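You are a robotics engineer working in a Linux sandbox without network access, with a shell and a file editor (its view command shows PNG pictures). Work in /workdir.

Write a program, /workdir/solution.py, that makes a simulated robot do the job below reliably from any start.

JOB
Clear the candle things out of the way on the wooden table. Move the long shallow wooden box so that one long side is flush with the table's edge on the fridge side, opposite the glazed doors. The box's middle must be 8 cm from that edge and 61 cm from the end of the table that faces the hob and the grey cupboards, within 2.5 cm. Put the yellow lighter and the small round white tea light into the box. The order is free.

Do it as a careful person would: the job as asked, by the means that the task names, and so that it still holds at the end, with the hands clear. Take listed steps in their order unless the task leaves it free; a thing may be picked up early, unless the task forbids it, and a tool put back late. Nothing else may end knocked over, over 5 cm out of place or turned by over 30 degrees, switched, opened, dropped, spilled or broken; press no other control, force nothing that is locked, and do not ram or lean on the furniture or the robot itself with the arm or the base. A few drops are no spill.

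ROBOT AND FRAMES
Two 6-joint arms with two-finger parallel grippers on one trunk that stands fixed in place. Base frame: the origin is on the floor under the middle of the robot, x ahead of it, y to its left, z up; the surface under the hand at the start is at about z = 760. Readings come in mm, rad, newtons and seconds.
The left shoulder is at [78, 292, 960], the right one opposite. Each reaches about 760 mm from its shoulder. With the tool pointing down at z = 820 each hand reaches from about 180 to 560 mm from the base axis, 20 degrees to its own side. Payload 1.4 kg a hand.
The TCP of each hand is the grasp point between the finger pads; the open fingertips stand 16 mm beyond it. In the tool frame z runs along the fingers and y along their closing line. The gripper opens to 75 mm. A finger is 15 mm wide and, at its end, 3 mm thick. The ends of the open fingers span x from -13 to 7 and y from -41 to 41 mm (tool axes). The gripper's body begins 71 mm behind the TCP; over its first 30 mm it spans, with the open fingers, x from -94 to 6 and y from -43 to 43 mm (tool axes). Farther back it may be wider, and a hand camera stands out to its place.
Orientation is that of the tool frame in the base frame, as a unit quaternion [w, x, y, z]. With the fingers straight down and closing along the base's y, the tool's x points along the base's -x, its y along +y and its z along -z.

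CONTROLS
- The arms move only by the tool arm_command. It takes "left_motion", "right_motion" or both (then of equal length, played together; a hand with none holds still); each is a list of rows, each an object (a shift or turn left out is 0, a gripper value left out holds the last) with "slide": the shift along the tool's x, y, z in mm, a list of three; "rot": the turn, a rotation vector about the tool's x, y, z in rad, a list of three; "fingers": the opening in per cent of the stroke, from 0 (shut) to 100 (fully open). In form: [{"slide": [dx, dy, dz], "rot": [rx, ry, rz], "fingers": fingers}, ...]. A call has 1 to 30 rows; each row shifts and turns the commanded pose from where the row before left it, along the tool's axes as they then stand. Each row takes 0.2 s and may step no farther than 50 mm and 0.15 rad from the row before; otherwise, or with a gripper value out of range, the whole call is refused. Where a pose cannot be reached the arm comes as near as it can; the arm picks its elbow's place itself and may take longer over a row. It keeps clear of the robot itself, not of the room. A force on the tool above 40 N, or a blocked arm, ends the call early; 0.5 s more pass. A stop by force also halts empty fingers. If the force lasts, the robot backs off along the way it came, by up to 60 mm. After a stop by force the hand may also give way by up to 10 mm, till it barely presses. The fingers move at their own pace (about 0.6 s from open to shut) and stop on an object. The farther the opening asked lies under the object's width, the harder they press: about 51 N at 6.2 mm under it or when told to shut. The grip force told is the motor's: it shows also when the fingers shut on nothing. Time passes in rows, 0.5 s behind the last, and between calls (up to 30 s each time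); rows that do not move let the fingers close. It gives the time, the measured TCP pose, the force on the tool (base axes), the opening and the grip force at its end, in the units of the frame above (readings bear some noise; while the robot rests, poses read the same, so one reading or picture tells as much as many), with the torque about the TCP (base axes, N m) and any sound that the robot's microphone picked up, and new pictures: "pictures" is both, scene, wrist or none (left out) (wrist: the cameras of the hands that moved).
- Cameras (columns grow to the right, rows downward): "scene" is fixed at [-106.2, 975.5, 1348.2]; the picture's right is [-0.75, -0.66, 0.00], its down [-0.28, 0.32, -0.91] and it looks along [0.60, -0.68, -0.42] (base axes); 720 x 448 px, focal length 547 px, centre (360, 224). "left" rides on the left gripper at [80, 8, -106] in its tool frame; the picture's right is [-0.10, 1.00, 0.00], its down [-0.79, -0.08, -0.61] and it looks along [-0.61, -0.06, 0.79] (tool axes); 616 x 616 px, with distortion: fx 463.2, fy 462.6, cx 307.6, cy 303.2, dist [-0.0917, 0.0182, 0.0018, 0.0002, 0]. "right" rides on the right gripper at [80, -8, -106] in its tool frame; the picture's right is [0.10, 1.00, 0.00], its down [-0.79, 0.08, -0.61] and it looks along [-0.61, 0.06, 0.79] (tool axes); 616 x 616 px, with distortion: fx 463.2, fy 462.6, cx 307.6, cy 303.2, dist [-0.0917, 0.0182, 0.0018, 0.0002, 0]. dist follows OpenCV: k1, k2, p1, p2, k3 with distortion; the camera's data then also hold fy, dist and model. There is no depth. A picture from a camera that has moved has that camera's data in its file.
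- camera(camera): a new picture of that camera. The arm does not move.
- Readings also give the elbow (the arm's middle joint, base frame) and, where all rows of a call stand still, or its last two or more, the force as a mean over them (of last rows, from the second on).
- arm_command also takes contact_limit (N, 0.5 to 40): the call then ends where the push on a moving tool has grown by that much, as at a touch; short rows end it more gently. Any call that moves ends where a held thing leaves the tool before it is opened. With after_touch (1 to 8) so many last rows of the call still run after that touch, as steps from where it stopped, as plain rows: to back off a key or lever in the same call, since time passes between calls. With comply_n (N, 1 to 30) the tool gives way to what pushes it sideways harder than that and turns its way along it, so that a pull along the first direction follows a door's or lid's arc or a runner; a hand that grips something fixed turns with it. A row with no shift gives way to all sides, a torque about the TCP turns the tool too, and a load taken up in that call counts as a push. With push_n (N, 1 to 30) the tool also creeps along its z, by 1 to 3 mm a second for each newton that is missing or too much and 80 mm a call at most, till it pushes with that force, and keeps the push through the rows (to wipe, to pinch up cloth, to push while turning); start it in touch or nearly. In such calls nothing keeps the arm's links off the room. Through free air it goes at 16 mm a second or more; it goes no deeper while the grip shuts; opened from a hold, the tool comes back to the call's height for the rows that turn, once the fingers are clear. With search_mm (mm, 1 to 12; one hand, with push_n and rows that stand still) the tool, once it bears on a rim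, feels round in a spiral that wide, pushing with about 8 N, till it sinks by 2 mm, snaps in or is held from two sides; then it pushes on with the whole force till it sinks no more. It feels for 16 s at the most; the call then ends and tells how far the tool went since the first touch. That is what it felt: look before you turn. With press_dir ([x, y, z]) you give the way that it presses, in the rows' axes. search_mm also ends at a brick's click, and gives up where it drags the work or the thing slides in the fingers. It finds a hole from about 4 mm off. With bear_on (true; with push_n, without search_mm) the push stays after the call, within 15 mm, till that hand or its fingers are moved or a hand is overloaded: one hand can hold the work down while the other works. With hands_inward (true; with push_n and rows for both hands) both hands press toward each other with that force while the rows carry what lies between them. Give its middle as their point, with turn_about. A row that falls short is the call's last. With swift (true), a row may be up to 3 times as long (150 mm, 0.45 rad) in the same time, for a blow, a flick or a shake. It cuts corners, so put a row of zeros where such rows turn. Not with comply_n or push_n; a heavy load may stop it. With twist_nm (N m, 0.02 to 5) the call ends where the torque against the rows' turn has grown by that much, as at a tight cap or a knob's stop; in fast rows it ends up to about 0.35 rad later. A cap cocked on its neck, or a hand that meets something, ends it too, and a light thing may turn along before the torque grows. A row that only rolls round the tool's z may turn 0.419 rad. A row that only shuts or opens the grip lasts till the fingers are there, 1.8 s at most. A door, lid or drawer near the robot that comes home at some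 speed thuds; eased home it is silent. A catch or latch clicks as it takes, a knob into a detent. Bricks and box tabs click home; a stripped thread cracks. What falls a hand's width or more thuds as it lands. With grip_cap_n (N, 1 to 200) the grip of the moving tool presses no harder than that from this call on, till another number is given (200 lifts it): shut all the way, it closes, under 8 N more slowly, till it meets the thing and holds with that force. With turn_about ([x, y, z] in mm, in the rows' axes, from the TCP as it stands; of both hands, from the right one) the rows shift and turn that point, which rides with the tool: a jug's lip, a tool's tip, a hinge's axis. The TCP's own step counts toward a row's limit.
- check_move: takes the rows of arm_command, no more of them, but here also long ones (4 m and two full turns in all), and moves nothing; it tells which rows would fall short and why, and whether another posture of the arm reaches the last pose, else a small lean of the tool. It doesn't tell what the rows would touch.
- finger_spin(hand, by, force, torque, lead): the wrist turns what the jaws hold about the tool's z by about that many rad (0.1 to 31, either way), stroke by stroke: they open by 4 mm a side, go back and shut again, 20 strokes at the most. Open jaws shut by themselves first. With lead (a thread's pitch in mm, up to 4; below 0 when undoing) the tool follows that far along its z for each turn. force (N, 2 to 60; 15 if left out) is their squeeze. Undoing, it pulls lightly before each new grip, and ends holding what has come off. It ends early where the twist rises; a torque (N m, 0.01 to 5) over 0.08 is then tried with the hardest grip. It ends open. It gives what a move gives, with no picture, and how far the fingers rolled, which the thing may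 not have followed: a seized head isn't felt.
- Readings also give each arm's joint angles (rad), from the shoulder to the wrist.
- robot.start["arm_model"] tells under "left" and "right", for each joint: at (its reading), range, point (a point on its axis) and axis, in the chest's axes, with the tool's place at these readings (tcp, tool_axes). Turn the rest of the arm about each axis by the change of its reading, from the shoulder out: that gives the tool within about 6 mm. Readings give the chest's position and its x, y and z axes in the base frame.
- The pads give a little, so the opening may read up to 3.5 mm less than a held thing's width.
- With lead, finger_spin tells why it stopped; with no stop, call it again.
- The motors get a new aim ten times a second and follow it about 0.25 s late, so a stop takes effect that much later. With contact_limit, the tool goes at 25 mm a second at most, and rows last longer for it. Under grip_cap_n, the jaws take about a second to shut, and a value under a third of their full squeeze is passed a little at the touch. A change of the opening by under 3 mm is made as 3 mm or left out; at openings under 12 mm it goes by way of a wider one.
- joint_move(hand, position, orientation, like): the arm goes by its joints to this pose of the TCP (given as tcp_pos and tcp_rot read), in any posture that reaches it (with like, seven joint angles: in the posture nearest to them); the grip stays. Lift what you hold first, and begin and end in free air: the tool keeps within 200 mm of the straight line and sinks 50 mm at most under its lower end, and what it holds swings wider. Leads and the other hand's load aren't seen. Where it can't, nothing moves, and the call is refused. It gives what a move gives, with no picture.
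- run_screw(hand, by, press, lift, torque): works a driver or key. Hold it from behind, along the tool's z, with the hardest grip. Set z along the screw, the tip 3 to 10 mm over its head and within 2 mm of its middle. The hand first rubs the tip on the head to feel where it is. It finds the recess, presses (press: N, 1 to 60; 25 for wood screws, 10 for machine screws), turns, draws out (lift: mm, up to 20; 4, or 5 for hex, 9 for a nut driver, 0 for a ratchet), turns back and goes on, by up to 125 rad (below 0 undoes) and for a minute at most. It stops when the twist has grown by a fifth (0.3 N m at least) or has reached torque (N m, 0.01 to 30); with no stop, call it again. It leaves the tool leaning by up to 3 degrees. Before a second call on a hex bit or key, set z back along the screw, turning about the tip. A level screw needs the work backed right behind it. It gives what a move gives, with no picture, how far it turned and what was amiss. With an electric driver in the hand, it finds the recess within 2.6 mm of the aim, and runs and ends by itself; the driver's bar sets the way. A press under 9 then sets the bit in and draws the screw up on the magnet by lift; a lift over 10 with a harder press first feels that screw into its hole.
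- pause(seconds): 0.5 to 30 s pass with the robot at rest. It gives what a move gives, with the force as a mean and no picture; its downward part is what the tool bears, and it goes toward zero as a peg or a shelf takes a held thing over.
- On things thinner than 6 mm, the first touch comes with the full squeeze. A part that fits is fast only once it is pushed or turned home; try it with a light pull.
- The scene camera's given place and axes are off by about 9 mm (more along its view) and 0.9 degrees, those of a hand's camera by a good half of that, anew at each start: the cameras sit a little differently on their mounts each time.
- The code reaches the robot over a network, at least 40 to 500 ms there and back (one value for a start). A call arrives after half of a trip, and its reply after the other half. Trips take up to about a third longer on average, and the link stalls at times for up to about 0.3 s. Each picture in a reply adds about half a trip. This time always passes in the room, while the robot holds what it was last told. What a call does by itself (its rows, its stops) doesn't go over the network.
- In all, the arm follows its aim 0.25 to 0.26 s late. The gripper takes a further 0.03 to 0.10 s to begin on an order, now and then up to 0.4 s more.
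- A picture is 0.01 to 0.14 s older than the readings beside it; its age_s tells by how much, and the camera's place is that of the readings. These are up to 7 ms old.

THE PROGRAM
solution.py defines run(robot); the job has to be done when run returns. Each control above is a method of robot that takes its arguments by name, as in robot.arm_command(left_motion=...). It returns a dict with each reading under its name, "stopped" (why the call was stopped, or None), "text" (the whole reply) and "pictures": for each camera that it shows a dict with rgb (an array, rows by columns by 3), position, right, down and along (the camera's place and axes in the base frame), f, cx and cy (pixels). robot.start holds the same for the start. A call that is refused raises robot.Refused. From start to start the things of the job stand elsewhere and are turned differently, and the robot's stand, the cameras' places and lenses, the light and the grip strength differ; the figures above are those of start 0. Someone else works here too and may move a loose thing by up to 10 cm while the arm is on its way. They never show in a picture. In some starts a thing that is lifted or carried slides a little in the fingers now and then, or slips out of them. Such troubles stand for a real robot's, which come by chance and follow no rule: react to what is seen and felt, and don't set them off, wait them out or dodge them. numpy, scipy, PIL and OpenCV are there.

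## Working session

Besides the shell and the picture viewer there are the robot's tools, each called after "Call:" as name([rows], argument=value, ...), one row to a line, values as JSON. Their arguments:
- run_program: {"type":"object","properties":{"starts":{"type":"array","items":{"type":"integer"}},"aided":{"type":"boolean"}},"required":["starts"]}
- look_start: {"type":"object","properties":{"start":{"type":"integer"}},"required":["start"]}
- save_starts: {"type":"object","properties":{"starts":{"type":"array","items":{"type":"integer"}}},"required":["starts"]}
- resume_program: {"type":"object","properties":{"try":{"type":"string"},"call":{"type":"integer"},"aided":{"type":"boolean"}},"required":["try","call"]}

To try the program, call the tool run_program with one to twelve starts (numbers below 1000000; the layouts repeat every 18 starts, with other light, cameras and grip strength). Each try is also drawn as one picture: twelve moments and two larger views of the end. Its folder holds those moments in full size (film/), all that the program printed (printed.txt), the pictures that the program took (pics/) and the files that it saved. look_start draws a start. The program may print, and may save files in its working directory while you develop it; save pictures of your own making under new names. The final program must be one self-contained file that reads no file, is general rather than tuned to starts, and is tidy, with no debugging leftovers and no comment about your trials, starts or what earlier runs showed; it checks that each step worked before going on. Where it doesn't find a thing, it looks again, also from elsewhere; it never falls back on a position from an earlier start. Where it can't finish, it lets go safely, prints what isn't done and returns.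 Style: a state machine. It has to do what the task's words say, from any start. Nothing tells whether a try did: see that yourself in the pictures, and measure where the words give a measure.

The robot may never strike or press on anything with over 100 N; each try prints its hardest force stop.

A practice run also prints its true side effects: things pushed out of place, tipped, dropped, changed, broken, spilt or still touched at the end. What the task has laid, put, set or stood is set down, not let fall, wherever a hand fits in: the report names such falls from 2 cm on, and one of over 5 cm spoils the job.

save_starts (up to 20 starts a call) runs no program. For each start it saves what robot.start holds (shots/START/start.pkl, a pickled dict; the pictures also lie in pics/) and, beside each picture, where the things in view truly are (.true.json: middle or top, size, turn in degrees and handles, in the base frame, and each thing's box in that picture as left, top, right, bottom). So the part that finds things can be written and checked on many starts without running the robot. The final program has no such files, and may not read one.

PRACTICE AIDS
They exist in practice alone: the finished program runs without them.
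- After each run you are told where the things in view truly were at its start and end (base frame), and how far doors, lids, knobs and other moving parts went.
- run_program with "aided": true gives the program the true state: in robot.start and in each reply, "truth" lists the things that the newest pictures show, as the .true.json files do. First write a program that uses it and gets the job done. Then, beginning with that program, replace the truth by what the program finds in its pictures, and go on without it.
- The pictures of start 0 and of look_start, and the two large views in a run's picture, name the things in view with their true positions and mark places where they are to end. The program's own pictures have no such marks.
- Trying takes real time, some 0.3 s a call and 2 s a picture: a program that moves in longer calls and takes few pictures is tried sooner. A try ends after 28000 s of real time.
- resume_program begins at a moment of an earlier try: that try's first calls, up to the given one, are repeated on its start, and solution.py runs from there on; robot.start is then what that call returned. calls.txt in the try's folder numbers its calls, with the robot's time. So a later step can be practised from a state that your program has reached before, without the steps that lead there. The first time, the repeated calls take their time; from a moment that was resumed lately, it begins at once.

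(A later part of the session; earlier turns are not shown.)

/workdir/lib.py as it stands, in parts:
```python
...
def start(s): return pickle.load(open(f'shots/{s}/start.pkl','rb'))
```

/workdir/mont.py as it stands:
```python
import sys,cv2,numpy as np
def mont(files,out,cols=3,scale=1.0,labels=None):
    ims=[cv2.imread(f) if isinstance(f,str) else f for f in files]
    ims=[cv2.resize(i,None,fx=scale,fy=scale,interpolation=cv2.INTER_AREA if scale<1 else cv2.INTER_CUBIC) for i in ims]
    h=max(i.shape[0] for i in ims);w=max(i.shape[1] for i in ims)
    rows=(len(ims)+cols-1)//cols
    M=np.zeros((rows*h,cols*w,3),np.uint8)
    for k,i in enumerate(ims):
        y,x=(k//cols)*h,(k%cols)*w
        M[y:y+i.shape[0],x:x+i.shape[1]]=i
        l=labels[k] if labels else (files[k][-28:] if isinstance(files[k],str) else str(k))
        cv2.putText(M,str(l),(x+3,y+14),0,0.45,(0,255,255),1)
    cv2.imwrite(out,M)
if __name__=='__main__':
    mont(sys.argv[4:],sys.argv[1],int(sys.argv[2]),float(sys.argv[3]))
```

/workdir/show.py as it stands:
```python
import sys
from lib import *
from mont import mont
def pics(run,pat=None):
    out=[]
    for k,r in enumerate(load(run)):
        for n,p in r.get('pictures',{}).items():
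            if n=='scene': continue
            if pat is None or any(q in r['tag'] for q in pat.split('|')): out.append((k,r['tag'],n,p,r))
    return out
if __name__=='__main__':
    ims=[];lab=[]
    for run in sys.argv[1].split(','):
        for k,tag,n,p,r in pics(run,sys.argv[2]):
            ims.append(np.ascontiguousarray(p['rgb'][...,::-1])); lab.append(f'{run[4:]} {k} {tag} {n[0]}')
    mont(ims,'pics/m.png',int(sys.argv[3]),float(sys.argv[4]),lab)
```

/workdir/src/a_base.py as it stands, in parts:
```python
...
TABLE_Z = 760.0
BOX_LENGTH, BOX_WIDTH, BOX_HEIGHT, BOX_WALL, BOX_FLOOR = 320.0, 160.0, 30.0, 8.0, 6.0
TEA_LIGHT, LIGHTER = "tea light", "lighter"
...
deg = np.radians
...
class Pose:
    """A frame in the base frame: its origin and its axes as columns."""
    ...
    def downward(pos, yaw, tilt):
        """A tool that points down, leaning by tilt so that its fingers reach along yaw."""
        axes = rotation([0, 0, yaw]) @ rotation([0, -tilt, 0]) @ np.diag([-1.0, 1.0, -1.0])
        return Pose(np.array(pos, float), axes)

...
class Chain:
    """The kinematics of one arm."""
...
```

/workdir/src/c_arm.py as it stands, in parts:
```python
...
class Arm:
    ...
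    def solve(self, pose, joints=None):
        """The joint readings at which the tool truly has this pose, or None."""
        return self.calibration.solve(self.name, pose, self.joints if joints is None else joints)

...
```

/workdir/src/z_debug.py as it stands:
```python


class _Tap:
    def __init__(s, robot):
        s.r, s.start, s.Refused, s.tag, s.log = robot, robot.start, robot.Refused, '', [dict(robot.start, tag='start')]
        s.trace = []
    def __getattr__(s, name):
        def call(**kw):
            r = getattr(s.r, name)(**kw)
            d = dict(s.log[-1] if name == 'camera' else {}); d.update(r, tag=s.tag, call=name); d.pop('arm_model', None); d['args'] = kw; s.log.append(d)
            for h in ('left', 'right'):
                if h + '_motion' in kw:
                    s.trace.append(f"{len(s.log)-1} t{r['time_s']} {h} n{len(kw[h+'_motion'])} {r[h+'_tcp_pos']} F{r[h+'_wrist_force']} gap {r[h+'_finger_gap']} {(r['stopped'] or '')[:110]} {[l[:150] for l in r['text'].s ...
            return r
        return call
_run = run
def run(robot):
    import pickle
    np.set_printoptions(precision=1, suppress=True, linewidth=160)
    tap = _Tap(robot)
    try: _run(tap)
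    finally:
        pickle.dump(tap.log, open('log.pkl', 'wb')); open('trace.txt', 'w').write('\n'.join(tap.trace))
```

Call:
run_program(starts=[6,7,8,9,10,11,12,13,14,15,16,17], aided=true)

```text
start 6: the program ran to its end; ended at 196 s after 135 calls; force stops 0; side effects: none; picture: runs/010_start6/film.png
truly, at the start (base frame, mm): seed box middle [364.0, 188.0, 775.0], turned 0.0 degrees; drop-leaf table top [650.0, 280.0, 760.0], turned 0.0 degrees; lighter middle [564.0, -185.0, 769.0], turned 42.0 degrees; tea light middle [506.0, -15.0, 767.0], turned -78.0 degrees; glass table mat middle [600.0, -173.0, 762.0], turned 0.0 degrees; carved coconut bowl middle [662.0, -102.0, 823.0], turned 0.0 degrees
truly, at the end (base frame, mm): seed box middle [341.0, 40.0, 775.0], turned -91.0 degrees; drop-leaf table top [650.0, 280.0, 760.0], turned 0.0 degrees; lighter middle [345.0, 89.0, 772.0], turned 53.0 degrees; tea light middle [341.0, -22.0, 774.0], turned -64.0 degrees; glass table mat middle [600.0, -173.0, 762.0], turned 0.0 degrees
truly, parts that move: table leaf turns from 0 (shut) to 90 (open) degrees: -0 at the start, -0 to -0 on the way, -0 at the end
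hold left [  0. -76.] 0 0.0 18 36.0
gap 6.6
([341.0, 40.0, 775.0], -91.0, 0)
pick tea light right [32.6 12. ]
touch [1.3 1.2 1.7]
gap 36.7 19.7
([508.0, -19.0, 806.0], -78.0, 0)
down 2.9
([342.0, -22.0, 774.0], -64.0, 0)
pick lighter right [42. 33.]
touch [ 1.1 -0.4  3.6]
gap 21.1 16.0
([565.0, -190.0, 804.0], 40.0, 1)
down 7.9
([345.0, 89.0, 772.0], 53.0, 0)

start 7: the program ran to its end; ended at 131 s after 134 calls; force stops 0; side effects: none; picture: runs/010_start7/film.png
truly, at the start (base frame, mm): seed box middle [476.0, 323.0, 775.0], turned 0.0 degrees; drop-leaf table top [650.0, 330.0, 760.0], turned 0.0 degrees; lighter middle [564.0, -135.0, 769.0], turned 42.0 degrees; tea light middle [594.0, 97.0, 767.0], turned -117.0 degrees; glass table mat middle [600.0, -123.0, 762.0], turned 0.0 degrees; carved coconut bowl middle [662.0, -52.0, 823.0], turned 0.0 degrees
truly, at the end (base frame, mm): seed box middle [328.0, 57.0, 775.0], turned -88.0 degrees; drop-leaf table top [650.0, 330.0, 760.0], turned 0.0 degrees; lighter middle [332.0, -3.0, 772.0], turned 45.0 degrees; tea light middle [323.0, 112.0, 774.0], turned -132.0 degrees; glass table mat middle [600.0, -123.0, 762.0], turned 0.0 degrees
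truly, parts that move: table leaf turns from 0 (shut) to 90 (open) degrees: -0 at the start, -0 to -0 on the way, -0 at the end
hold left [  0. -76.] 0 0.0 18 36.0
gap 6.8
([328.0, 57.0, 776.0], -88.0, 0)
pick tea light left [-20.8  21. ]
touch [ 2.  -0.2  1.1]
gap 36.3 16.0
([594.0, 99.0, 811.0], -117.0, 1)
down 0.4
([323.0, 112.0, 774.0], -132.0, 0)
pick lighter right [42. 33.]
touch [4.1 0.7 4.9]
gap 21.3 15.8
([570.0, -137.0, 806.0], 39.0, 1)
down 6.5
([332.0, -3.0, 772.0], 45.0, 0)

start 8: the program ran to its end; ended at 167 s after 137 calls; force stops 0; side effects: none; picture: runs/010_start8/film.png
truly, at the start (base frame, mm): seed box middle [443.0, 184.0, 775.0], turned 0.0 degrees; drop-leaf table top [650.0, 330.0, 760.0], turned 0.0 degrees; lighter middle [564.0, -135.0, 769.0], turned 42.0 degrees; tea light middle [505.0, 27.0, 767.0], turned -15.0 degrees; glass table mat middle [600.0, -123.0, 762.0], turned 0.0 degrees
truly, at the end (base frame, mm): seed box middle [330.0, 61.0, 775.0], turned -89.0 degrees; drop-leaf table top [650.0, 330.0, 760.0], turned 0.0 degrees; lighter middle [330.0, 10.0, 772.0], turned 50.0 degrees; tea light middle [330.0, 117.0, 774.0], turned -18.0 degrees; glass table mat middle [600.0, -123.0, 762.0], turned 0.0 degrees
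truly, parts that move: table leaf turns from 0 (shut) to 90 (open) degrees: -0 at the start, -0 to -0 on the way, -0 at the end
hold left [ 0. 76.] 0 0.0 21 31.0
gap 6.8
([330.0, 61.0, 775.0], -88.0, 0)
pick tea light left [-31.5  12. ]
touch [ 0.1 -0.1  2.1]
gap 36.5 16.2
([509.0, 28.0, 813.0], -15.0, 1)
down 1.6
([330.0, 117.0, 774.0], -18.0, 0)
pick lighter right [42. 33.]
touch [ 2.7  1.2 -3.2]
gap 21.3 16.0
([564.0, -136.0, 806.0], 43.0, 1)
down -0.4
([330.0, 10.0, 772.0], 50.0, 0)

start 9: the program ran to its end; ended at 143 s after 143 calls; force stops 0; side effects: none; picture: runs/010_start9/film.png
truly, at the start (base frame, mm): seed box middle [377.0, 175.0, 775.0], turned 0.0 degrees; drop-leaf table top [650.0, 330.0, 760.0], turned 0.0 degrees; lighter middle [564.0, -135.0, 769.0], turned 42.0 degrees; tea light middle [608.0, 70.0, 767.0], turned -165.0 degrees; glass table mat middle [600.0, -123.0, 762.0], turned 0.0 degrees; carved coconut bowl middle [662.0, -52.0, 823.0], turned 0.0 degrees
truly, at the end (base frame, mm): seed box middle [333.0, 61.0, 775.0], turned -90.0 degrees; drop-leaf table top [650.0, 330.0, 760.0], turned 0.0 degrees; lighter middle [342.0, 1.0, 772.0], turned 48.0 degrees; tea light middle [336.0, 118.0, 774.0], turned -155.0 degrees; glass table mat middle [600.0, -123.0, 762.0], turned 0.0 degrees
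truly, parts that move: table leaf turns from 0 (shut) to 90 (open) degrees: -0 at the start, -0 to -0 on the way, -0 at the end
hold left [  0. -76.] 0 0.0 18 35.0
moved
hold left [  0. -76.] 0 0.0 18 36.0
gap 6.7
([333.0, 61.0, 776.0], -90.0, 1)
pick tea light left [-42.8  27. ]
touch [ 1.5 -0.9  3.3]
gap 36.3 18.8
([610.0, 73.0, 809.0], -163.0, 0)
down 2.5
([336.0, 118.0, 774.0], -155.0, 0)
pick lighter right [42. 33.]
touch [3.  1.6 6.5]
gap 21.1 20.1
([568.0, -138.0, 807.0], 42.0, 1)
down 8.6
([342.0, 1.0, 772.0], 48.0, 0)

start 10: the program crashed; ended at 21 s after 14 calls; force stops 0; side effects: none; picture: runs/010_start10/film.png
truly, at the start (base frame, mm): seed box middle [507.0, 326.0, 775.0], turned 0.0 degrees; drop-leaf table top [650.0, 380.0, 760.0], turned 0.0 degrees; lighter middle [564.0, -85.0, 769.0], turned 42.0 degrees; tea light middle [534.0, 86.0, 767.0], turned 143.0 degrees; glass table mat middle [600.0, -73.0, 762.0], turned 0.0 degrees; carved coconut bowl middle [662.0, -2.0, 823.0], turned 0.0 degrees; jade plant middle [690.0, -125.0, 854.0], turned 0.0 degrees
truly, at the end (base frame, mm): seed box middle [507.0, 326.0, 775.0], turned 0.0 degrees; drop-leaf table top [650.0, 380.0, 760.0], turned 0.0 degrees; lighter middle [564.0, -85.0, 769.0], turned 42.0 degrees; tea light middle [534.0, 86.0, 767.0], turned 143.0 degrees; glass table mat middle [600.0, -73.0, 762.0], turned 0.0 degrees
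Traceback (most recent call last):
  File "solution.py", line 580, in run
    try: _run(tap)
         ~~~~^^^^^
  File "solution.py", line 559, in run
    def run(robot): job(robot)
                    ~~~^^^^^^^
  File "solution.py", line 550, in job
    home[L]=P(250,goal.xy[1]+250,1040,-35,6); L.transit(home[L],0); look(L,'survey')
                                              ~~~~~~~~~^^^^^^^^^^^
  File "solution.py", line 267, in transit
    raise Trouble(f"the {self.name} hand cannot reach a pose on its way")
<run_path>.Trouble: the left hand cannot reach a pose on its way

start 11: the program ran to its end; ended at 185 s after 152 calls; force stops 0; side effects: none; picture: runs/010_start11/film.png
truly, at the start (base frame, mm): seed box middle [479.0, 143.0, 775.0], turned 0.0 degrees; drop-leaf table top [650.0, 330.0, 760.0], turned 0.0 degrees; lighter middle [564.0, -135.0, 769.0], turned 42.0 degrees; tea light middle [577.0, 30.0, 767.0], turned 104.0 degrees; glass table mat middle [600.0, -123.0, 762.0], turned 0.0 degrees; carved coconut bowl middle [662.0, -52.0, 823.0], turned 0.0 degrees; jade plant middle [690.0, -175.0, 854.0], turned 0.0 degrees
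truly, at the end (base frame, mm): seed box middle [329.0, 56.0, 775.0], turned -90.0 degrees; drop-leaf table top [650.0, 330.0, 760.0], turned 0.0 degrees; lighter middle [330.0, 7.0, 772.0], turned 48.0 degrees; tea light middle [335.0, 105.0, 774.0], turned 122.0 degrees; glass table mat middle [600.0, -123.0, 762.0], turned 0.0 degrees
truly, parts that move: table leaf turns from 0 (shut) to 90 (open) degrees: -0 at the start, -0 to -0 on the way, -0 at the end
hold left [ 0. 76.] 0 0.0 21 24.0
gap 6.8
([330.0, 58.0, 776.0], -90.0, 0)
pick tea light left [-37.6  27. ]
moved ([631.0, 43.0, 767.0], 103.0, 0)
pick tea light left [-54.2  42. ]
touch [0.3 0.2 0.1]
gap 36.4 17.0
([634.0, 43.0, 807.0], 103.0, 1)
down -0.8
([335.0, 105.0, 774.0], 122.0, 0)
pick lighter right [42. 33.]
touch [ 2.7  1.5 -2.4]
gap 21.2 19.9
([564.0, -134.0, 806.0], 42.0, 1)
down -1.5
([330.0, 7.0, 772.0], 49.0, 0)

start 12: the program crashed; ended at 17 s after 14 calls; force stops 0; side effects: none; picture: runs/010_start12/film.png
truly, at the start (base frame, mm): seed box middle [404.0, 297.0, 775.0], turned 0.0 degrees; drop-leaf table top [650.0, 380.0, 760.0], turned 0.0 degrees; lighter middle [564.0, -85.0, 769.0], turned 42.0 degrees; tea light middle [545.0, 84.0, 767.0], turned -116.0 degrees; glass table mat middle [600.0, -73.0, 762.0], turned 0.0 degrees; carved coconut bowl middle [662.0, -2.0, 823.0], turned 0.0 degrees; jade plant middle [690.0, -125.0, 854.0], turned 0.0 degrees
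truly, at the end (base frame, mm): seed box middle [404.0, 297.0, 775.0], turned 0.0 degrees; drop-leaf table top [650.0, 380.0, 760.0], turned 0.0 degrees; lighter middle [564.0, -85.0, 769.0], turned 42.0 degrees; tea light middle [545.0, 84.0, 767.0], turned -116.0 degrees; glass table mat middle [600.0, -73.0, 762.0], turned 0.0 degrees
Traceback (most recent call last):
  File "solution.py", line 580, in run
    try: _run(tap)
         ~~~~^^^^^
  File "solution.py", line 559, in run
    def run(robot): job(robot)
                    ~~~^^^^^^^
  File "solution.py", line 550, in job
    home[L]=P(250,goal.xy[1]+250,1040,-35,6); L.transit(home[L],0); look(L,'survey')
                                              ~~~~~~~~~^^^^^^^^^^^
  File "solution.py", line 267, in transit
    raise Trouble(f"the {self.name} hand cannot reach a pose on its way")
<run_path>.Trouble: the left hand cannot reach a pose on its way

start 13: the program ran to its end; ended at 156 s after 133 calls; force stops 0; side effects: none; picture: runs/010_start13/film.png
truly, at the start (base frame, mm): seed box middle [407.0, 212.0, 775.0], turned 0.0 degrees; drop-leaf table top [650.0, 330.0, 760.0], turned 0.0 degrees; lighter middle [564.0, -135.0, 769.0], turned 42.0 degrees; tea light middle [629.0, 66.0, 767.0], turned 125.0 degrees; glass table mat middle [600.0, -123.0, 762.0], turned 0.0 degrees; carved coconut bowl middle [662.0, -52.0, 823.0], turned 0.0 degrees
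truly, at the end (base frame, mm): seed box middle [333.0, 80.0, 775.0], turned -87.0 degrees; drop-leaf table top [650.0, 330.0, 760.0], turned 0.0 degrees; lighter middle [345.0, 24.0, 772.0], turned 52.0 degrees; tea light middle [340.0, 137.0, 774.0], turned 138.0 degrees; glass table mat middle [600.0, -123.0, 762.0], turned 0.0 degrees
truly, parts that move: table leaf turns from 0 (shut) to 90 (open) degrees: -0 at the start, -0 to -0 on the way, -0 at the end
hold left [  0. -76.] 0 0.0 18 36.0
gap 6.8
([334.0, 80.0, 775.0], -87.0, 0)
pick tea light left [-42.3  33. ]
touch [2.  0.  9.5]
gap 36.3 16.7
([634.0, 73.0, 808.0], 127.0, 0)
down 7.5
([340.0, 137.0, 774.0], 138.0, 0)
pick lighter right [42. 33.]
touch [2.5 0.3 3.7]
gap 21.7 16.4
([566.0, -136.0, 802.0], 44.0, 1)
down 13.2
([345.0, 24.0, 772.0], 52.0, 0)

start 14: the program crashed; ended at 20 s after 14 calls; force stops 0; side effects: none; picture: runs/010_start14/film.png
truly, at the start (base frame, mm): seed box middle [391.0, 260.0, 775.0], turned 0.0 degrees; drop-leaf table top [650.0, 380.0, 760.0], turned 0.0 degrees; lighter middle [564.0, -85.0, 769.0], turned 42.0 degrees; tea light middle [615.0, 154.0, 767.0], turned -177.0 degrees; glass table mat middle [600.0, -73.0, 762.0], turned 0.0 degrees; carved coconut bowl middle [662.0, -2.0, 823.0], turned 0.0 degrees; jade plant middle [690.0, -125.0, 854.0], turned 0.0 degrees
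truly, at the end (base frame, mm): seed box middle [391.0, 260.0, 775.0], turned 0.0 degrees; drop-leaf table top [650.0, 380.0, 760.0], turned 0.0 degrees; lighter middle [564.0, -85.0, 769.0], turned 42.0 degrees; tea light middle [615.0, 154.0, 767.0], turned -177.0 degrees; glass table mat middle [600.0, -73.0, 762.0], turned 0.0 degrees
Traceback (most recent call last):
  File "solution.py", line 580, in run
    try: _run(tap)
         ~~~~^^^^^
  File "solution.py", line 559, in run
    def run(robot): job(robot)
                    ~~~^^^^^^^
  File "solution.py", line 550, in job
    home[L]=P(250,goal.xy[1]+250,1040,-35,6); L.transit(home[L],0); look(L,'survey')
                                              ~~~~~~~~~^^^^^^^^^^^
  File "solution.py", line 267, in transit
    raise Trouble(f"the {self.name} hand cannot reach a pose on its way")
<run_path>.Trouble: the left hand cannot reach a pose on its way

start 15: the program ran to its end; ended at 139 s after 144 calls; force stops 0; side effects: none; picture: runs/010_start15/film.png
truly, at the start (base frame, mm): seed box middle [523.0, 121.0, 775.0], turned 0.0 degrees; drop-leaf table top [650.0, 280.0, 760.0], turned 0.0 degrees; lighter middle [564.0, -185.0, 769.0], turned 42.0 degrees; tea light middle [490.0, -22.0, 767.0], turned -29.0 degrees; glass table mat middle [600.0, -173.0, 762.0], turned 0.0 degrees; carved coconut bowl middle [662.0, -102.0, 823.0], turned 0.0 degrees
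truly, at the end (base frame, mm): seed box middle [331.0, 26.0, 775.0], turned -87.0 degrees; drop-leaf table top [650.0, 280.0, 760.0], turned 0.0 degrees; lighter middle [323.0, 84.0, 772.0], turned 49.0 degrees; tea light middle [331.0, -26.0, 774.0], turned -18.0 degrees; glass table mat middle [600.0, -173.0, 762.0], turned 0.0 degrees
truly, parts that move: table leaf turns from 0 (shut) to 90 (open) degrees: -0 at the start, -0 to -0 on the way, -0 at the end
hold left [-45.  76.] 0 0.0 24 30.0
gap 6.8
([332.0, 26.0, 780.0], -87.0, 3)
pick tea light right [32.9  9. ]
touch [-0.4 -0.7  2. ]
gap 36.4 16.3
([487.0, -14.0, 811.0], -30.0, 0)
down 0.7
([331.0, -26.0, 774.0], -18.0, 0)
pick lighter right [42. 33.]
touch [1.9 0.7 1.3]
gap 21.1 19.4
([562.0, -184.0, 807.0], 37.0, 1)
down 0.4
([323.0, 84.0, 772.0], 49.0, 0)

start 16: the program crashed; ended at 16 s after 14 calls; force stops 0; side effects: none; picture: runs/010_start16/film.png
truly, at the start (base frame, mm): seed box middle [477.0, 289.0, 775.0], turned 0.0 degrees; drop-leaf table top [650.0, 380.0, 760.0], turned 0.0 degrees; lighter middle [564.0, -85.0, 769.0], turned 42.0 degrees; tea light middle [573.0, 112.0, 767.0], turned -115.0 degrees; glass table mat middle [600.0, -73.0, 762.0], turned 0.0 degrees; carved coconut bowl middle [662.0, -2.0, 823.0], turned 0.0 degrees; jade plant middle [690.0, -125.0, 854.0], turned 0.0 degrees
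truly, at the end (base frame, mm): seed box middle [477.0, 289.0, 775.0], turned 0.0 degrees; drop-leaf table top [650.0, 380.0, 760.0], turned 0.0 degrees; lighter middle [564.0, -85.0, 769.0], turned 42.0 degrees; tea light middle [573.0, 112.0, 767.0], turned -115.0 degrees; glass table mat middle [600.0, -73.0, 762.0], turned 0.0 degrees
Traceback (most recent call last):
  File "solution.py", line 580, in run
    try: _run(tap)
         ~~~~^^^^^
  File "solution.py", line 559, in run
    def run(robot): job(robot)
                    ~~~^^^^^^^
  File "solution.py", line 550, in job
    home[L]=P(250,goal.xy[1]+250,1040,-35,6); L.transit(home[L],0); look(L,'survey')
                                              ~~~~~~~~~^^^^^^^^^^^
  File "solution.py", line 267, in transit
    raise Trouble(f"the {self.name} hand cannot reach a pose on its way")
<run_path>.Trouble: the left hand cannot reach a pose on its way

start 17: the program crashed; ended at 14 s after 14 calls; force stops 0; side effects: none; picture: runs/010_start17/film.png
truly, at the start (base frame, mm): seed box middle [509.0, 266.0, 775.0], turned 0.0 degrees; drop-leaf table top [650.0, 380.0, 760.0], turned 0.0 degrees; lighter middle [564.0, -85.0, 769.0], turned 42.0 degrees; tea light middle [646.0, 93.0, 767.0], turned -179.0 degrees; glass table mat middle [600.0, -73.0, 762.0], turned 0.0 degrees; carved coconut bowl middle [662.0, -2.0, 823.0], turned 0.0 degrees; jade plant middle [690.0, -125.0, 854.0], turned 0.0 degrees
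truly, at the end (base frame, mm): seed box middle [509.0, 266.0, 775.0], turned 0.0 degrees; drop-leaf table top [650.0, 380.0, 760.0], turned 0.0 degrees; lighter middle [564.0, -85.0, 769.0], turned 42.0 degrees; tea light middle [646.0, 93.0, 767.0], turned -179.0 degrees; glass table mat middle [600.0, -73.0, 762.0], turned 0.0 degrees
Traceback (most recent call last):
  File "solution.py", line 580, in run
    try: _run(tap)
         ~~~~^^^^^
  File "solution.py", line 559, in run
    def run(robot): job(robot)
                    ~~~^^^^^^^
  File "solution.py", line 550, in job
    home[L]=P(250,goal.xy[1]+250,1040,-35,6); L.transit(home[L],0); look(L,'survey')
                                              ~~~~~~~~~^^^^^^^^^^^
  File "solution.py", line 267, in transit
    raise Trouble(f"the {self.name} hand cannot reach a pose on its way")
<run_path>.Trouble: the left hand cannot reach a pose on its way
```

```bash
cd /workdir && sed -i 's/home\[L\]=P(250,goal.xy\[1\]+250,1040,-35,6)/home[L]=P(260,goal.xy[1]+250,1030,-35,8)/' src/x_aided.py && sed -i 's/320.0, 160.0, 30.0, 8.0, 6.0/320.0, 160.0, 30.0, 8.0, 7.0/' src/a_base.py && cat src/a_base.py src/c_arm.py src/d_plan.py src/x_aided.py src/z_debug.py > solution.py && python - <<'E'
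from lib import *
exec(open('src/a_base.py').read())
s=start(0); chest=Pose(np.array(s["chest position"],float),np.array(s["chest axes"],float).T)
c=Chain(s['arm_model']['left'],chest); q=np.array(s['left_joint angles'])[c.used]
print(np.degrees(c.limits).round())
for y in (257,307,357):
  for x,z,t in((260,1030,8),(250,1040,6),(260,1020,8),(270,1030,10)):
    r=c.solve(Pose.downward([x,y,z],deg(-35),deg(t)),q); print(y,x,z,t,None if r is None else np.degrees(r).round())
E
```

```text
[[-148.  173.]
 [ -88.  118.]
 [   2.  175.]
 [ -88.   88.]
 [   2.  178.]
 [-118.  118.]]
257 260 1030 8 [ 14. -11. 103.  81.  87. -21.]
257 250 1040 6 [ 15. -11. 100.  85.  88. -19.]
257 260 1020 8 [ 14. -12. 105.  79.  87. -21.]
257 270 1030 10 [ 13. -11. 102.  80.  86. -22.]
307 260 1030 8 [  1. -13. 103.  83.  86. -33.]
307 250 1040 6 [  2. -13. 101.  86.  87. -33.]
307 260 1020 8 [  1. -13. 106.  80.  86. -33.]
307 270 1030 10 [  0. -12. 103.  81.  84. -34.]
357 260 1030 8 [-12. -11. 102.  83.  84. -47.]
357 250 1040 6 None
357 260 1020 8 [-12. -12. 105.  81.  84. -47.]
357 270 1030 10 [-12. -10. 102.  82.  83. -47.]
```

Call:
run_program(starts=[10,12,14,16,17], aided=true)

```text
start 10: the program ran to its end; ended at 204 s after 144 calls; force stops 0; side effects: none; picture: runs/011_start10/film.png
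truly, at the start (base frame, mm): seed box middle [507.0, 326.0, 775.0], turned 0.0 degrees; drop-leaf table top [650.0, 380.0, 760.0], turned 0.0 degrees; lighter middle [564.0, -85.0, 769.0], turned 42.0 degrees; tea light middle [534.0, 86.0, 767.0], turned 143.0 degrees; glass table mat middle [600.0, -73.0, 762.0], turned 0.0 degrees; carved coconut bowl middle [662.0, -2.0, 823.0], turned 0.0 degrees; jade plant middle [690.0, -125.0, 854.0], turned 0.0 degrees
truly, at the end (base frame, mm): seed box middle [332.0, 111.0, 775.0], turned -91.0 degrees; drop-leaf table top [650.0, 380.0, 760.0], turned 0.0 degrees; lighter middle [328.0, 61.0, 772.0], turned 52.0 degrees; tea light middle [334.0, 170.0, 774.0], turned 143.0 degrees; glass table mat middle [600.0, -73.0, 762.0], turned 0.0 degrees
truly, parts that move: table leaf turns from 0 (shut) to 90 (open) degrees: -0 at the start, -0 to -0 on the way, -0 at the end
hold left [  0. -76.] 0 0.0 12 29.0
moved
hold left [-45.  76.] 0 0.0 21 32.0
gap 6.8
([333.0, 111.0, 777.0], -91.0, 1)
pick tea light left [-24.3  15. ]
touch [0.  0.3 3.3]
gap 36.1 17.4
([539.0, 90.0, 811.0], 144.0, 0)
down 0.9
([334.0, 170.0, 774.0], 143.0, 0)
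pick lighter right [42. 33.]
touch [ 1.9  1.  -1.9]
gap 21.3 16.5
([563.0, -84.0, 806.0], 41.0, 1)
down -1.0
([329.0, 61.0, 772.0], 52.0, 0)

start 12: the program ran to its end; ended at 144 s after 130 calls; force stops 0; side effects: none; picture: runs/011_start12/film.png
truly, at the start (base frame, mm): seed box middle [404.0, 297.0, 775.0], turned 0.0 degrees; drop-leaf table top [650.0, 380.0, 760.0], turned 0.0 degrees; lighter middle [564.0, -85.0, 769.0], turned 42.0 degrees; tea light middle [545.0, 84.0, 767.0], turned -116.0 degrees; glass table mat middle [600.0, -73.0, 762.0], turned 0.0 degrees; carved coconut bowl middle [662.0, -2.0, 823.0], turned 0.0 degrees; jade plant middle [690.0, -125.0, 854.0], turned 0.0 degrees
truly, at the end (base frame, mm): seed box middle [335.0, 115.0, 775.0], turned -92.0 degrees; drop-leaf table top [650.0, 380.0, 760.0], turned 0.0 degrees; lighter middle [340.0, 56.0, 772.0], turned 51.0 degrees; tea light middle [336.0, 175.0, 774.0], turned -116.0 degrees; glass table mat middle [600.0, -73.0, 762.0], turned 0.0 degrees
truly, parts that move: table leaf turns from 0 (shut) to 90 (open) degrees: -0 at the start, -0 to -0 on the way, -0 at the end
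hold left [  0. -76.] 0 0.0 18 36.0
gap 6.8
([335.0, 115.0, 776.0], -92.0, 0)
pick tea light left [-24.  18.]
touch [ 2.2 -1.   3.5]
gap 36.7 17.5
([545.0, 86.0, 807.0], -115.0, 1)
down 1.2
([336.0, 175.0, 774.0], -116.0, 0)
pick lighter right [42. 33.]
touch [ 1.4 -0.1  5.8]
gap 21.3 15.8
([566.0, -86.0, 806.0], 40.0, 1)
down 7.0
([340.0, 56.0, 772.0], 51.0, 0)

start 14: the program ran to its end; ended at 170 s after 132 calls; force stops 0; side effects: none; picture: runs/011_start14/film.png
truly, at the start (base frame, mm): seed box middle [391.0, 260.0, 775.0], turned 0.0 degrees; drop-leaf table top [650.0, 380.0, 760.0], turned 0.0 degrees; lighter middle [564.0, -85.0, 769.0], turned 42.0 degrees; tea light middle [615.0, 154.0, 767.0], turned -177.0 degrees; glass table mat middle [600.0, -73.0, 762.0], turned 0.0 degrees; carved coconut bowl middle [662.0, -2.0, 823.0], turned 0.0 degrees; jade plant middle [690.0, -125.0, 854.0], turned 0.0 degrees
truly, at the end (base frame, mm): seed box middle [329.0, 115.0, 775.0], turned 92.0 degrees; drop-leaf table top [650.0, 380.0, 760.0], turned 0.0 degrees; lighter middle [338.0, 53.0, 772.0], turned 55.0 degrees; tea light middle [331.0, 176.0, 774.0], turned 171.0 degrees; glass table mat middle [600.0, -73.0, 762.0], turned 0.0 degrees
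truly, parts that move: table leaf turns from 0 (shut) to 90 (open) degrees: -0 at the start, -0 to -0 on the way, -0 at the end
hold left [  0. -76.] 0 0.0 12 36.0
moved
hold left [  0. -76.] 0 0.0 12 29.0
gap 6.7
([330.0, 115.0, 779.0], 92.0, 3)
pick tea light left [-14.8  24. ]
touch [2.7 0.1 7.2]
gap 36.3 15.4
([617.0, 163.0, 812.0], -177.0, 0)
down 4.7
([331.0, 176.0, 774.0], 171.0, 0)
pick lighter right [42. 33.]
touch [2.6 0.7 6.3]
gap 21.1 20.3
([566.0, -86.0, 806.0], 44.0, 2)
down 6.6
([339.0, 53.0, 772.0], 55.0, 0)

start 16: the program ran to its end; ended at 164 s after 145 calls; force stops 0; side effects: none; picture: runs/011_start16/film.png
truly, at the start (base frame, mm): seed box middle [477.0, 289.0, 775.0], turned 0.0 degrees; drop-leaf table top [650.0, 380.0, 760.0], turned 0.0 degrees; lighter middle [564.0, -85.0, 769.0], turned 42.0 degrees; tea light middle [573.0, 112.0, 767.0], turned -115.0 degrees; glass table mat middle [600.0, -73.0, 762.0], turned 0.0 degrees; carved coconut bowl middle [662.0, -2.0, 823.0], turned 0.0 degrees; jade plant middle [690.0, -125.0, 854.0], turned 0.0 degrees
truly, at the end (base frame, mm): seed box middle [331.0, 113.0, 775.0], turned -89.0 degrees; drop-leaf table top [650.0, 380.0, 760.0], turned 0.0 degrees; lighter middle [340.0, 51.0, 772.0], turned 58.0 degrees; tea light middle [329.0, 172.0, 774.0], turned -111.0 degrees; glass table mat middle [600.0, -73.0, 762.0], turned 0.0 degrees
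truly, parts that move: table leaf turns from 0 (shut) to 90 (open) degrees: -0 at the start, -0 to -0 on the way, -0 at the end
hold left [  0. -76.] 0 0.0 12 32.0
moved
hold left [-45. -76.] 0 0.0 21 36.0
gap 6.7
([331.0, 113.0, 780.0], -89.0, 1)
pick tea light left [-30.1  18. ]
touch [-1.2 -0.1  0.6]
gap 36.4 15.6
([573.0, 110.0, 810.0], -116.0, 0)
down -0.5
([329.0, 172.0, 774.0], -111.0, 0)
pick lighter right [42. 33.]
touch [2.8 1.7 9.7]
gap 21.6 15.7
([565.0, -87.0, 804.0], 47.0, 3)
down 9.6
([340.0, 51.0, 772.0], 58.0, 0)

start 17: the program ran to its end; ended at 135 s after 135 calls; force stops 0; side effects: none; picture: runs/011_start17/film.png
truly, at the start (base frame, mm): seed box middle [509.0, 266.0, 775.0], turned 0.0 degrees; drop-leaf table top [650.0, 380.0, 760.0], turned 0.0 degrees; lighter middle [564.0, -85.0, 769.0], turned 42.0 degrees; tea light middle [646.0, 93.0, 767.0], turned -179.0 degrees; glass table mat middle [600.0, -73.0, 762.0], turned 0.0 degrees; carved coconut bowl middle [662.0, -2.0, 823.0], turned 0.0 degrees; jade plant middle [690.0, -125.0, 854.0], turned 0.0 degrees
truly, at the end (base frame, mm): seed box middle [326.0, 112.0, 775.0], turned 88.0 degrees; drop-leaf table top [650.0, 380.0, 760.0], turned 0.0 degrees; lighter middle [332.0, 43.0, 772.0], turned 54.0 degrees; tea light middle [340.0, 165.0, 774.0], turned -156.0 degrees; glass table mat middle [600.0, -73.0, 762.0], turned 0.0 degrees
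truly, parts that move: table leaf turns from 0 (shut) to 90 (open) degrees: -0 at the start, -0 to -0 on the way, -0 at the end
hold left [ 0. 76.] 0 0.0 18 36.0
moved
hold left [  0. -76.] 0 0.0 12 31.0
gap 6.8
([326.0, 114.0, 779.0], 88.0, 1)
pick tea light left [-59.5  42. ]
touch [0.2 0.3 0.7]
gap 36.4 17.2
([652.0, 95.0, 809.0], -179.0, 1)
down -1.6
([334.0, 162.0, 774.0], -146.0, 0)
pick lighter right [42. 33.]
touch [ 2.4 -0.5 11. ]
gap 21.4 16.4
([567.0, -89.0, 806.0], 43.0, 1)
down 14.2
([332.0, 43.0, 772.0], 54.0, 0)
```

```bash
cd /workdir && python show.py 011_start14 'survey|box|observe|held|check|watch' 6 0.42; cat gt.py; cat gt4.py; sed -n 1,30p gt2.py
```

```text
# offline ground truth for camera poses from known lines
from lib import *
from scipy.ndimage import map_coordinates
def world(ty,far=1045,seam=-290,rend=-640):
    e=ty+330; m=ty-453
    L={'near':([255,ty+rend+20,760],[255,e-5,760],[1,0,0],'edge'),
       'end':([260,e,760],[far-5,e,760],[0,-1,0],'edge'),
       'far':([far,ty+rend+20,760],[far,e-5,760],[-1,0,0],'edge'),
       'seam':([260,ty+seam,760],[far-5,ty+seam,760],[0,1,0],'ridge'),
       'mat0':([445,m-112,760],[445,m+112,760],[-1,0,0],'mat'),
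       'mat1':([755,m-112,764],[755,m+112,764],[1,0,0],'mat'),
       'mat2':([450,m+117.5,762],[750,m+117.5,762],[0,1,0],'mat'),
       'mat3':([450,m-117.5,762],[750,m-117.5,762],[0,-1,0],'mat')}
    return L
def feats(p):
    im=cv2.GaussianBlur(p['rgb'].astype(np.float32),(0,0),1.0)
    L=np.log(im+6); I=L[...,1]; S=L[...,0]-L[...,2]
    ref=np.percentile(im[...,1],75)
    dark=(im[...,1]<0.36*ref).astype(np.uint8); dark[:200]=0
    dark=cv2.morphologyEx(dark,cv2.MORPH_OPEN,np.ones((5,5),np.uint8))
    bad=cv2.dilate(dark,np.ones((13,13),np.uint8))>0
    return I,S,bad
def samples(p,L,R,t,step=8):
    out=[]
    for k,(a,b,n,kind) in L.items():
        a,b,n=map(np.array,(a,b,n)); a=a.astype(float);b=b.astype(float)
        if k in('mat2','mat3'):
            a[2]=b[2]=760 if (t-a)@n>0 else 764
        X=a+(b-a)*np.linspace(0,1,int(np.linalg.norm(b-a)/step))[:,None]
        c=(X-t)@R; X=X[(c[:,2]>20)&(np.hypot(c[:,0],c[:,1])<1.15*c[:,2])]
        if not len(X): continue
        uv=proj(p,X,R,t); d=proj(p,X+(b-a)*1e-3,R,t)-uv; d/=np.linalg.norm(d,axis=1)[:,None]
        nn=np.c_[-d[:,1],d[:,0]]; nn*=np.sign(((proj(p,X+n,R,t)-uv)*nn).sum(1))[:,None]
        out.append((k,kind,X,uv,nn))
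    return out
def resp(F,kind,uv,nn,offs):
    I,S,bad=F
    def at(A,o): 
        P=uv[:,None]+nn[:,None]*(offs+o)[None,:,None]
        return map_coordinates(A,[P[...,1],P[...,0]],order=1,mode='nearest')
    if kind=='edge': r=at(I,1.2)-at(I,-1.2)+np.abs(at(S,1.2)-at(S,-1.2))*.5
    elif kind=='ridge': r=np.minimum(at(I,3),at(I,-3))-at(I,0)
    else: r=(at(S,1.2)-at(S,-1.2))*.5+(at(I,1.2)-at(I,-1.2))*.7
    P=uv[:,None]+nn[:,None]*offs[None,:,None]
    ok=(P>3).all(-1)&(P[...,0]<I.shape[1]-4)&(P[...,1]<I.shape[0]-4)&(map_coordinates(bad.astype(np.uint8),[P[...,1],P[...,0]],order=0,mode='nearest')==0)
    return np.where(ok,r,0)
def fit(p,L,R0=None,t0=None,rng=7):
    Rr,tr=camRt(p)
    R,t=(Rr,tr) if R0 is None else (R0,t0)
    F=feats(p)
    if rng:
        sm=samples(p,L,R,t); offs=np.arange(-90,91.)
        tabs=[]
        for k,kind,X,uv,nn in sm:
            r=np.clip(resp(F,kind,uv,nn,offs),0,.2)
            r=cv2.dilate(r.astype(np.float32),np.ones((1,11),np.uint8))
            J=np.stack([((proj(p,X,Rot.from_rotvec(e*1e-3).as_matrix()@R,t)-uv)*nn).sum(1)/1e-3 for e in np.eye(3)],1)
            tabs.append((r,J))
        r=np.vstack([a for a,b in tabs]); J=np.vstack([b for a,b in tabs])
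        g=np.radians(np.arange(-rng,rng+.01,.5)); G=np.stack(np.meshgrid(g,g,g),-1).reshape(-1,3)
        idx=np.clip(np.round(G@J.T+90),0,180).astype(int)
        sc=r[np.arange(len(r))[None],idx].sum(1)*np.exp(-(G**2).sum(1)*10)
        R=Rot.from_rotvec(G[sc.argmax()]).as_matrix()@R
    for w in (12,8,5,3,3):
        obs=[];offs=np.arange(-w,w+.01,.25)
        for k,kind,X,uv,nn in samples(p,L,R,t,4):
            r=resp(F,kind,uv,nn,offs); j=r.argmax(1); ok=(r.max(1)>.06)&(j>0)&(j<len(offs)-1)
            if ok.sum()>5: obs.append((k,X[ok],(uv+nn*offs[j][:,None])[ok],nn[ok]))
        if not obs: return None
        X,U,N=[np.vstack([o[i] for o in obs]) for i in(1,2,3)]
        def f(x):
            return np.r_[((proj(p,X,Rot.from_rotvec(x[:3]).as_matrix()@R,t+x[3:])-U)*N).sum(1),(t+x[3:]-tr)/15]
        s=least_squares(f,np.zeros(6),loss='cauchy',f_scale=w/6,x_scale=[.01]*3+[3]*3)
        R=Rot.from_rotvec(s.x[:3]).as_matrix()@R; t=t+s.x[3:]
    res={o[0]:(len(o[1]),np.round(np.median(((proj(p,o[1],R,t)-o[2])*o[3]).sum(1)),1)) for o in obs}
    return R,t,obs,res
def draw(p,L,R,t):
    im=np.ascontiguousarray(p['rgb'][...,::-1])
    for k,kind,X,uv,nn in samples(p,L,R,t,12):
        for u in uv: cv2.circle(im,tuple(np.round(u).astype(int)),1,(0,0,255),-1)
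    return im
if __name__=='__main__':
    from mont import mont
    np.set_printoptions(precision=1,suppress=True,linewidth=200)
    log=load('003_start0'); L=world(330); ims=[]
    for h in('left','right'):
      for i,d in enumerate(log):
        p=d.get('pictures',{}).get(h)
        if p is None: continue
        o=fit(p,L)
        if o is None: continue
        R,t,obs,res=o; Rr,tr=camRt(p)
        print(h,i,np.degrees(Rot.from_matrix(R@Rr.T).as_rotvec()),t-tr,' '.join(f'{k}:{a},{b}' for k,(a,b) in res.items()))
        ims.append(draw(p,L,R,t))
    mont(ims,'pics/m1.png',6,.5)
from gt2 import *
W0=np.array([-4.5,-1.5,-4,7.3])
def per(run,ty):
    log=load(run); L=W(ty,W0); out=[]
    for h in('left','right'):
      for i,d in enumerate(log):
        p=d.get('pictures',{}).get(h)
        if p is None: continue
        o=fit(p,L)
        if o is None: continue
        R,t,obs,res=o; Rr,tr=camRt(p)
        good=[k for k,(a,b) in res.items() if a>25]
        if len(good)<3: continue
        B=R@Rr.T; pt=np.array(d[h+'_tcp_pos']); 
        print(run,h,i,np.degrees(Rot.from_matrix(B).as_rotvec()).round(1),'cam',(t-tr).round(0),'tcp',(t+B@(pt-tr)-pt).round(0),' '.join(f'{k}:{a},{b}' for k,(a,b) in res.items()))
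if __name__=='__main__':
    for r,ty in(('003_start0',330),('005_start7',330),('005_start15',280),('005_start16',380)): per(r,ty)
from gt import *; from kin import *; import sys
from mont import mont
np.set_printoptions(precision=2,suppress=True,linewidth=200)
def W(ty,w):
    L=world(ty,far=1050+w[0],seam=-290+w[1])
    for a in L['near'][:2]: a[0]=250+w[2]
    for a in L['end'][:2]: a[1]=ty+330+w[3]
    return L
def model(K,d,h,x):
    q=np.array(d[h+'_joint angles'])[K.use]; p=d['pictures'][h]; Rr,tr=camRt(p)
    p0,R0,P,A=K.fk(q,True)
    dq=x[:6].copy()
    if len(x)>12:
        # gravity moment arms
        coms=[(P[1]+P[2])/2,(P[2]+P[3])/2,(P[3]+p0)/2]; ms=[1.2,1.0,1.2]; first=[1,2,5]
        tau=np.array([sum(m*9.81e-3*A[j]@np.cross(c-P[j],[0,0,-1]) for c,m,f in zip(coms,ms,first) if f>=j) for j in range(6)])
        dq[1:4]+=x[12:15]*tau[1:4]
    p1,R1=K.fk(q+dq)
    Rc=R0.T@Rr; tc=R0.T@(tr-p0)
    return R1@rv(x[6:9])@Rc,p1+R1@(tc+x[9:12]),p1-p0,R1@R0.T
def getobs(p,F,L,R,t,w):
    obs=[];offs=np.arange(-w,w+.01,.25)
    for k,kind,X,uv,nn in samples(p,L,R,t,8):
        r=resp(F,kind,uv,nn,offs); j=r.argmax(1); ok=(r.max(1)>.08)&(j>0)&(j<len(offs)-1)
        if ok.sum()>5: obs.append((k,X[ok],(uv+nn*offs[j][:,None])[ok],nn[ok]))
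    return obs
DIR={'far':(0,0),'seam':(1,1),'near':(2,0),'end':(3,1)}
def study(run,ty,nx=12,freew=True,w0=np.zeros(4),show=False):
    log=load(run); K={h:Kin(log[0]['arm_model'][h]) for h in('left','right')}
    V=[(h,d,feats(d['pictures'][h])) for h in K for d in log if h in d.get('pictures',{})]
```

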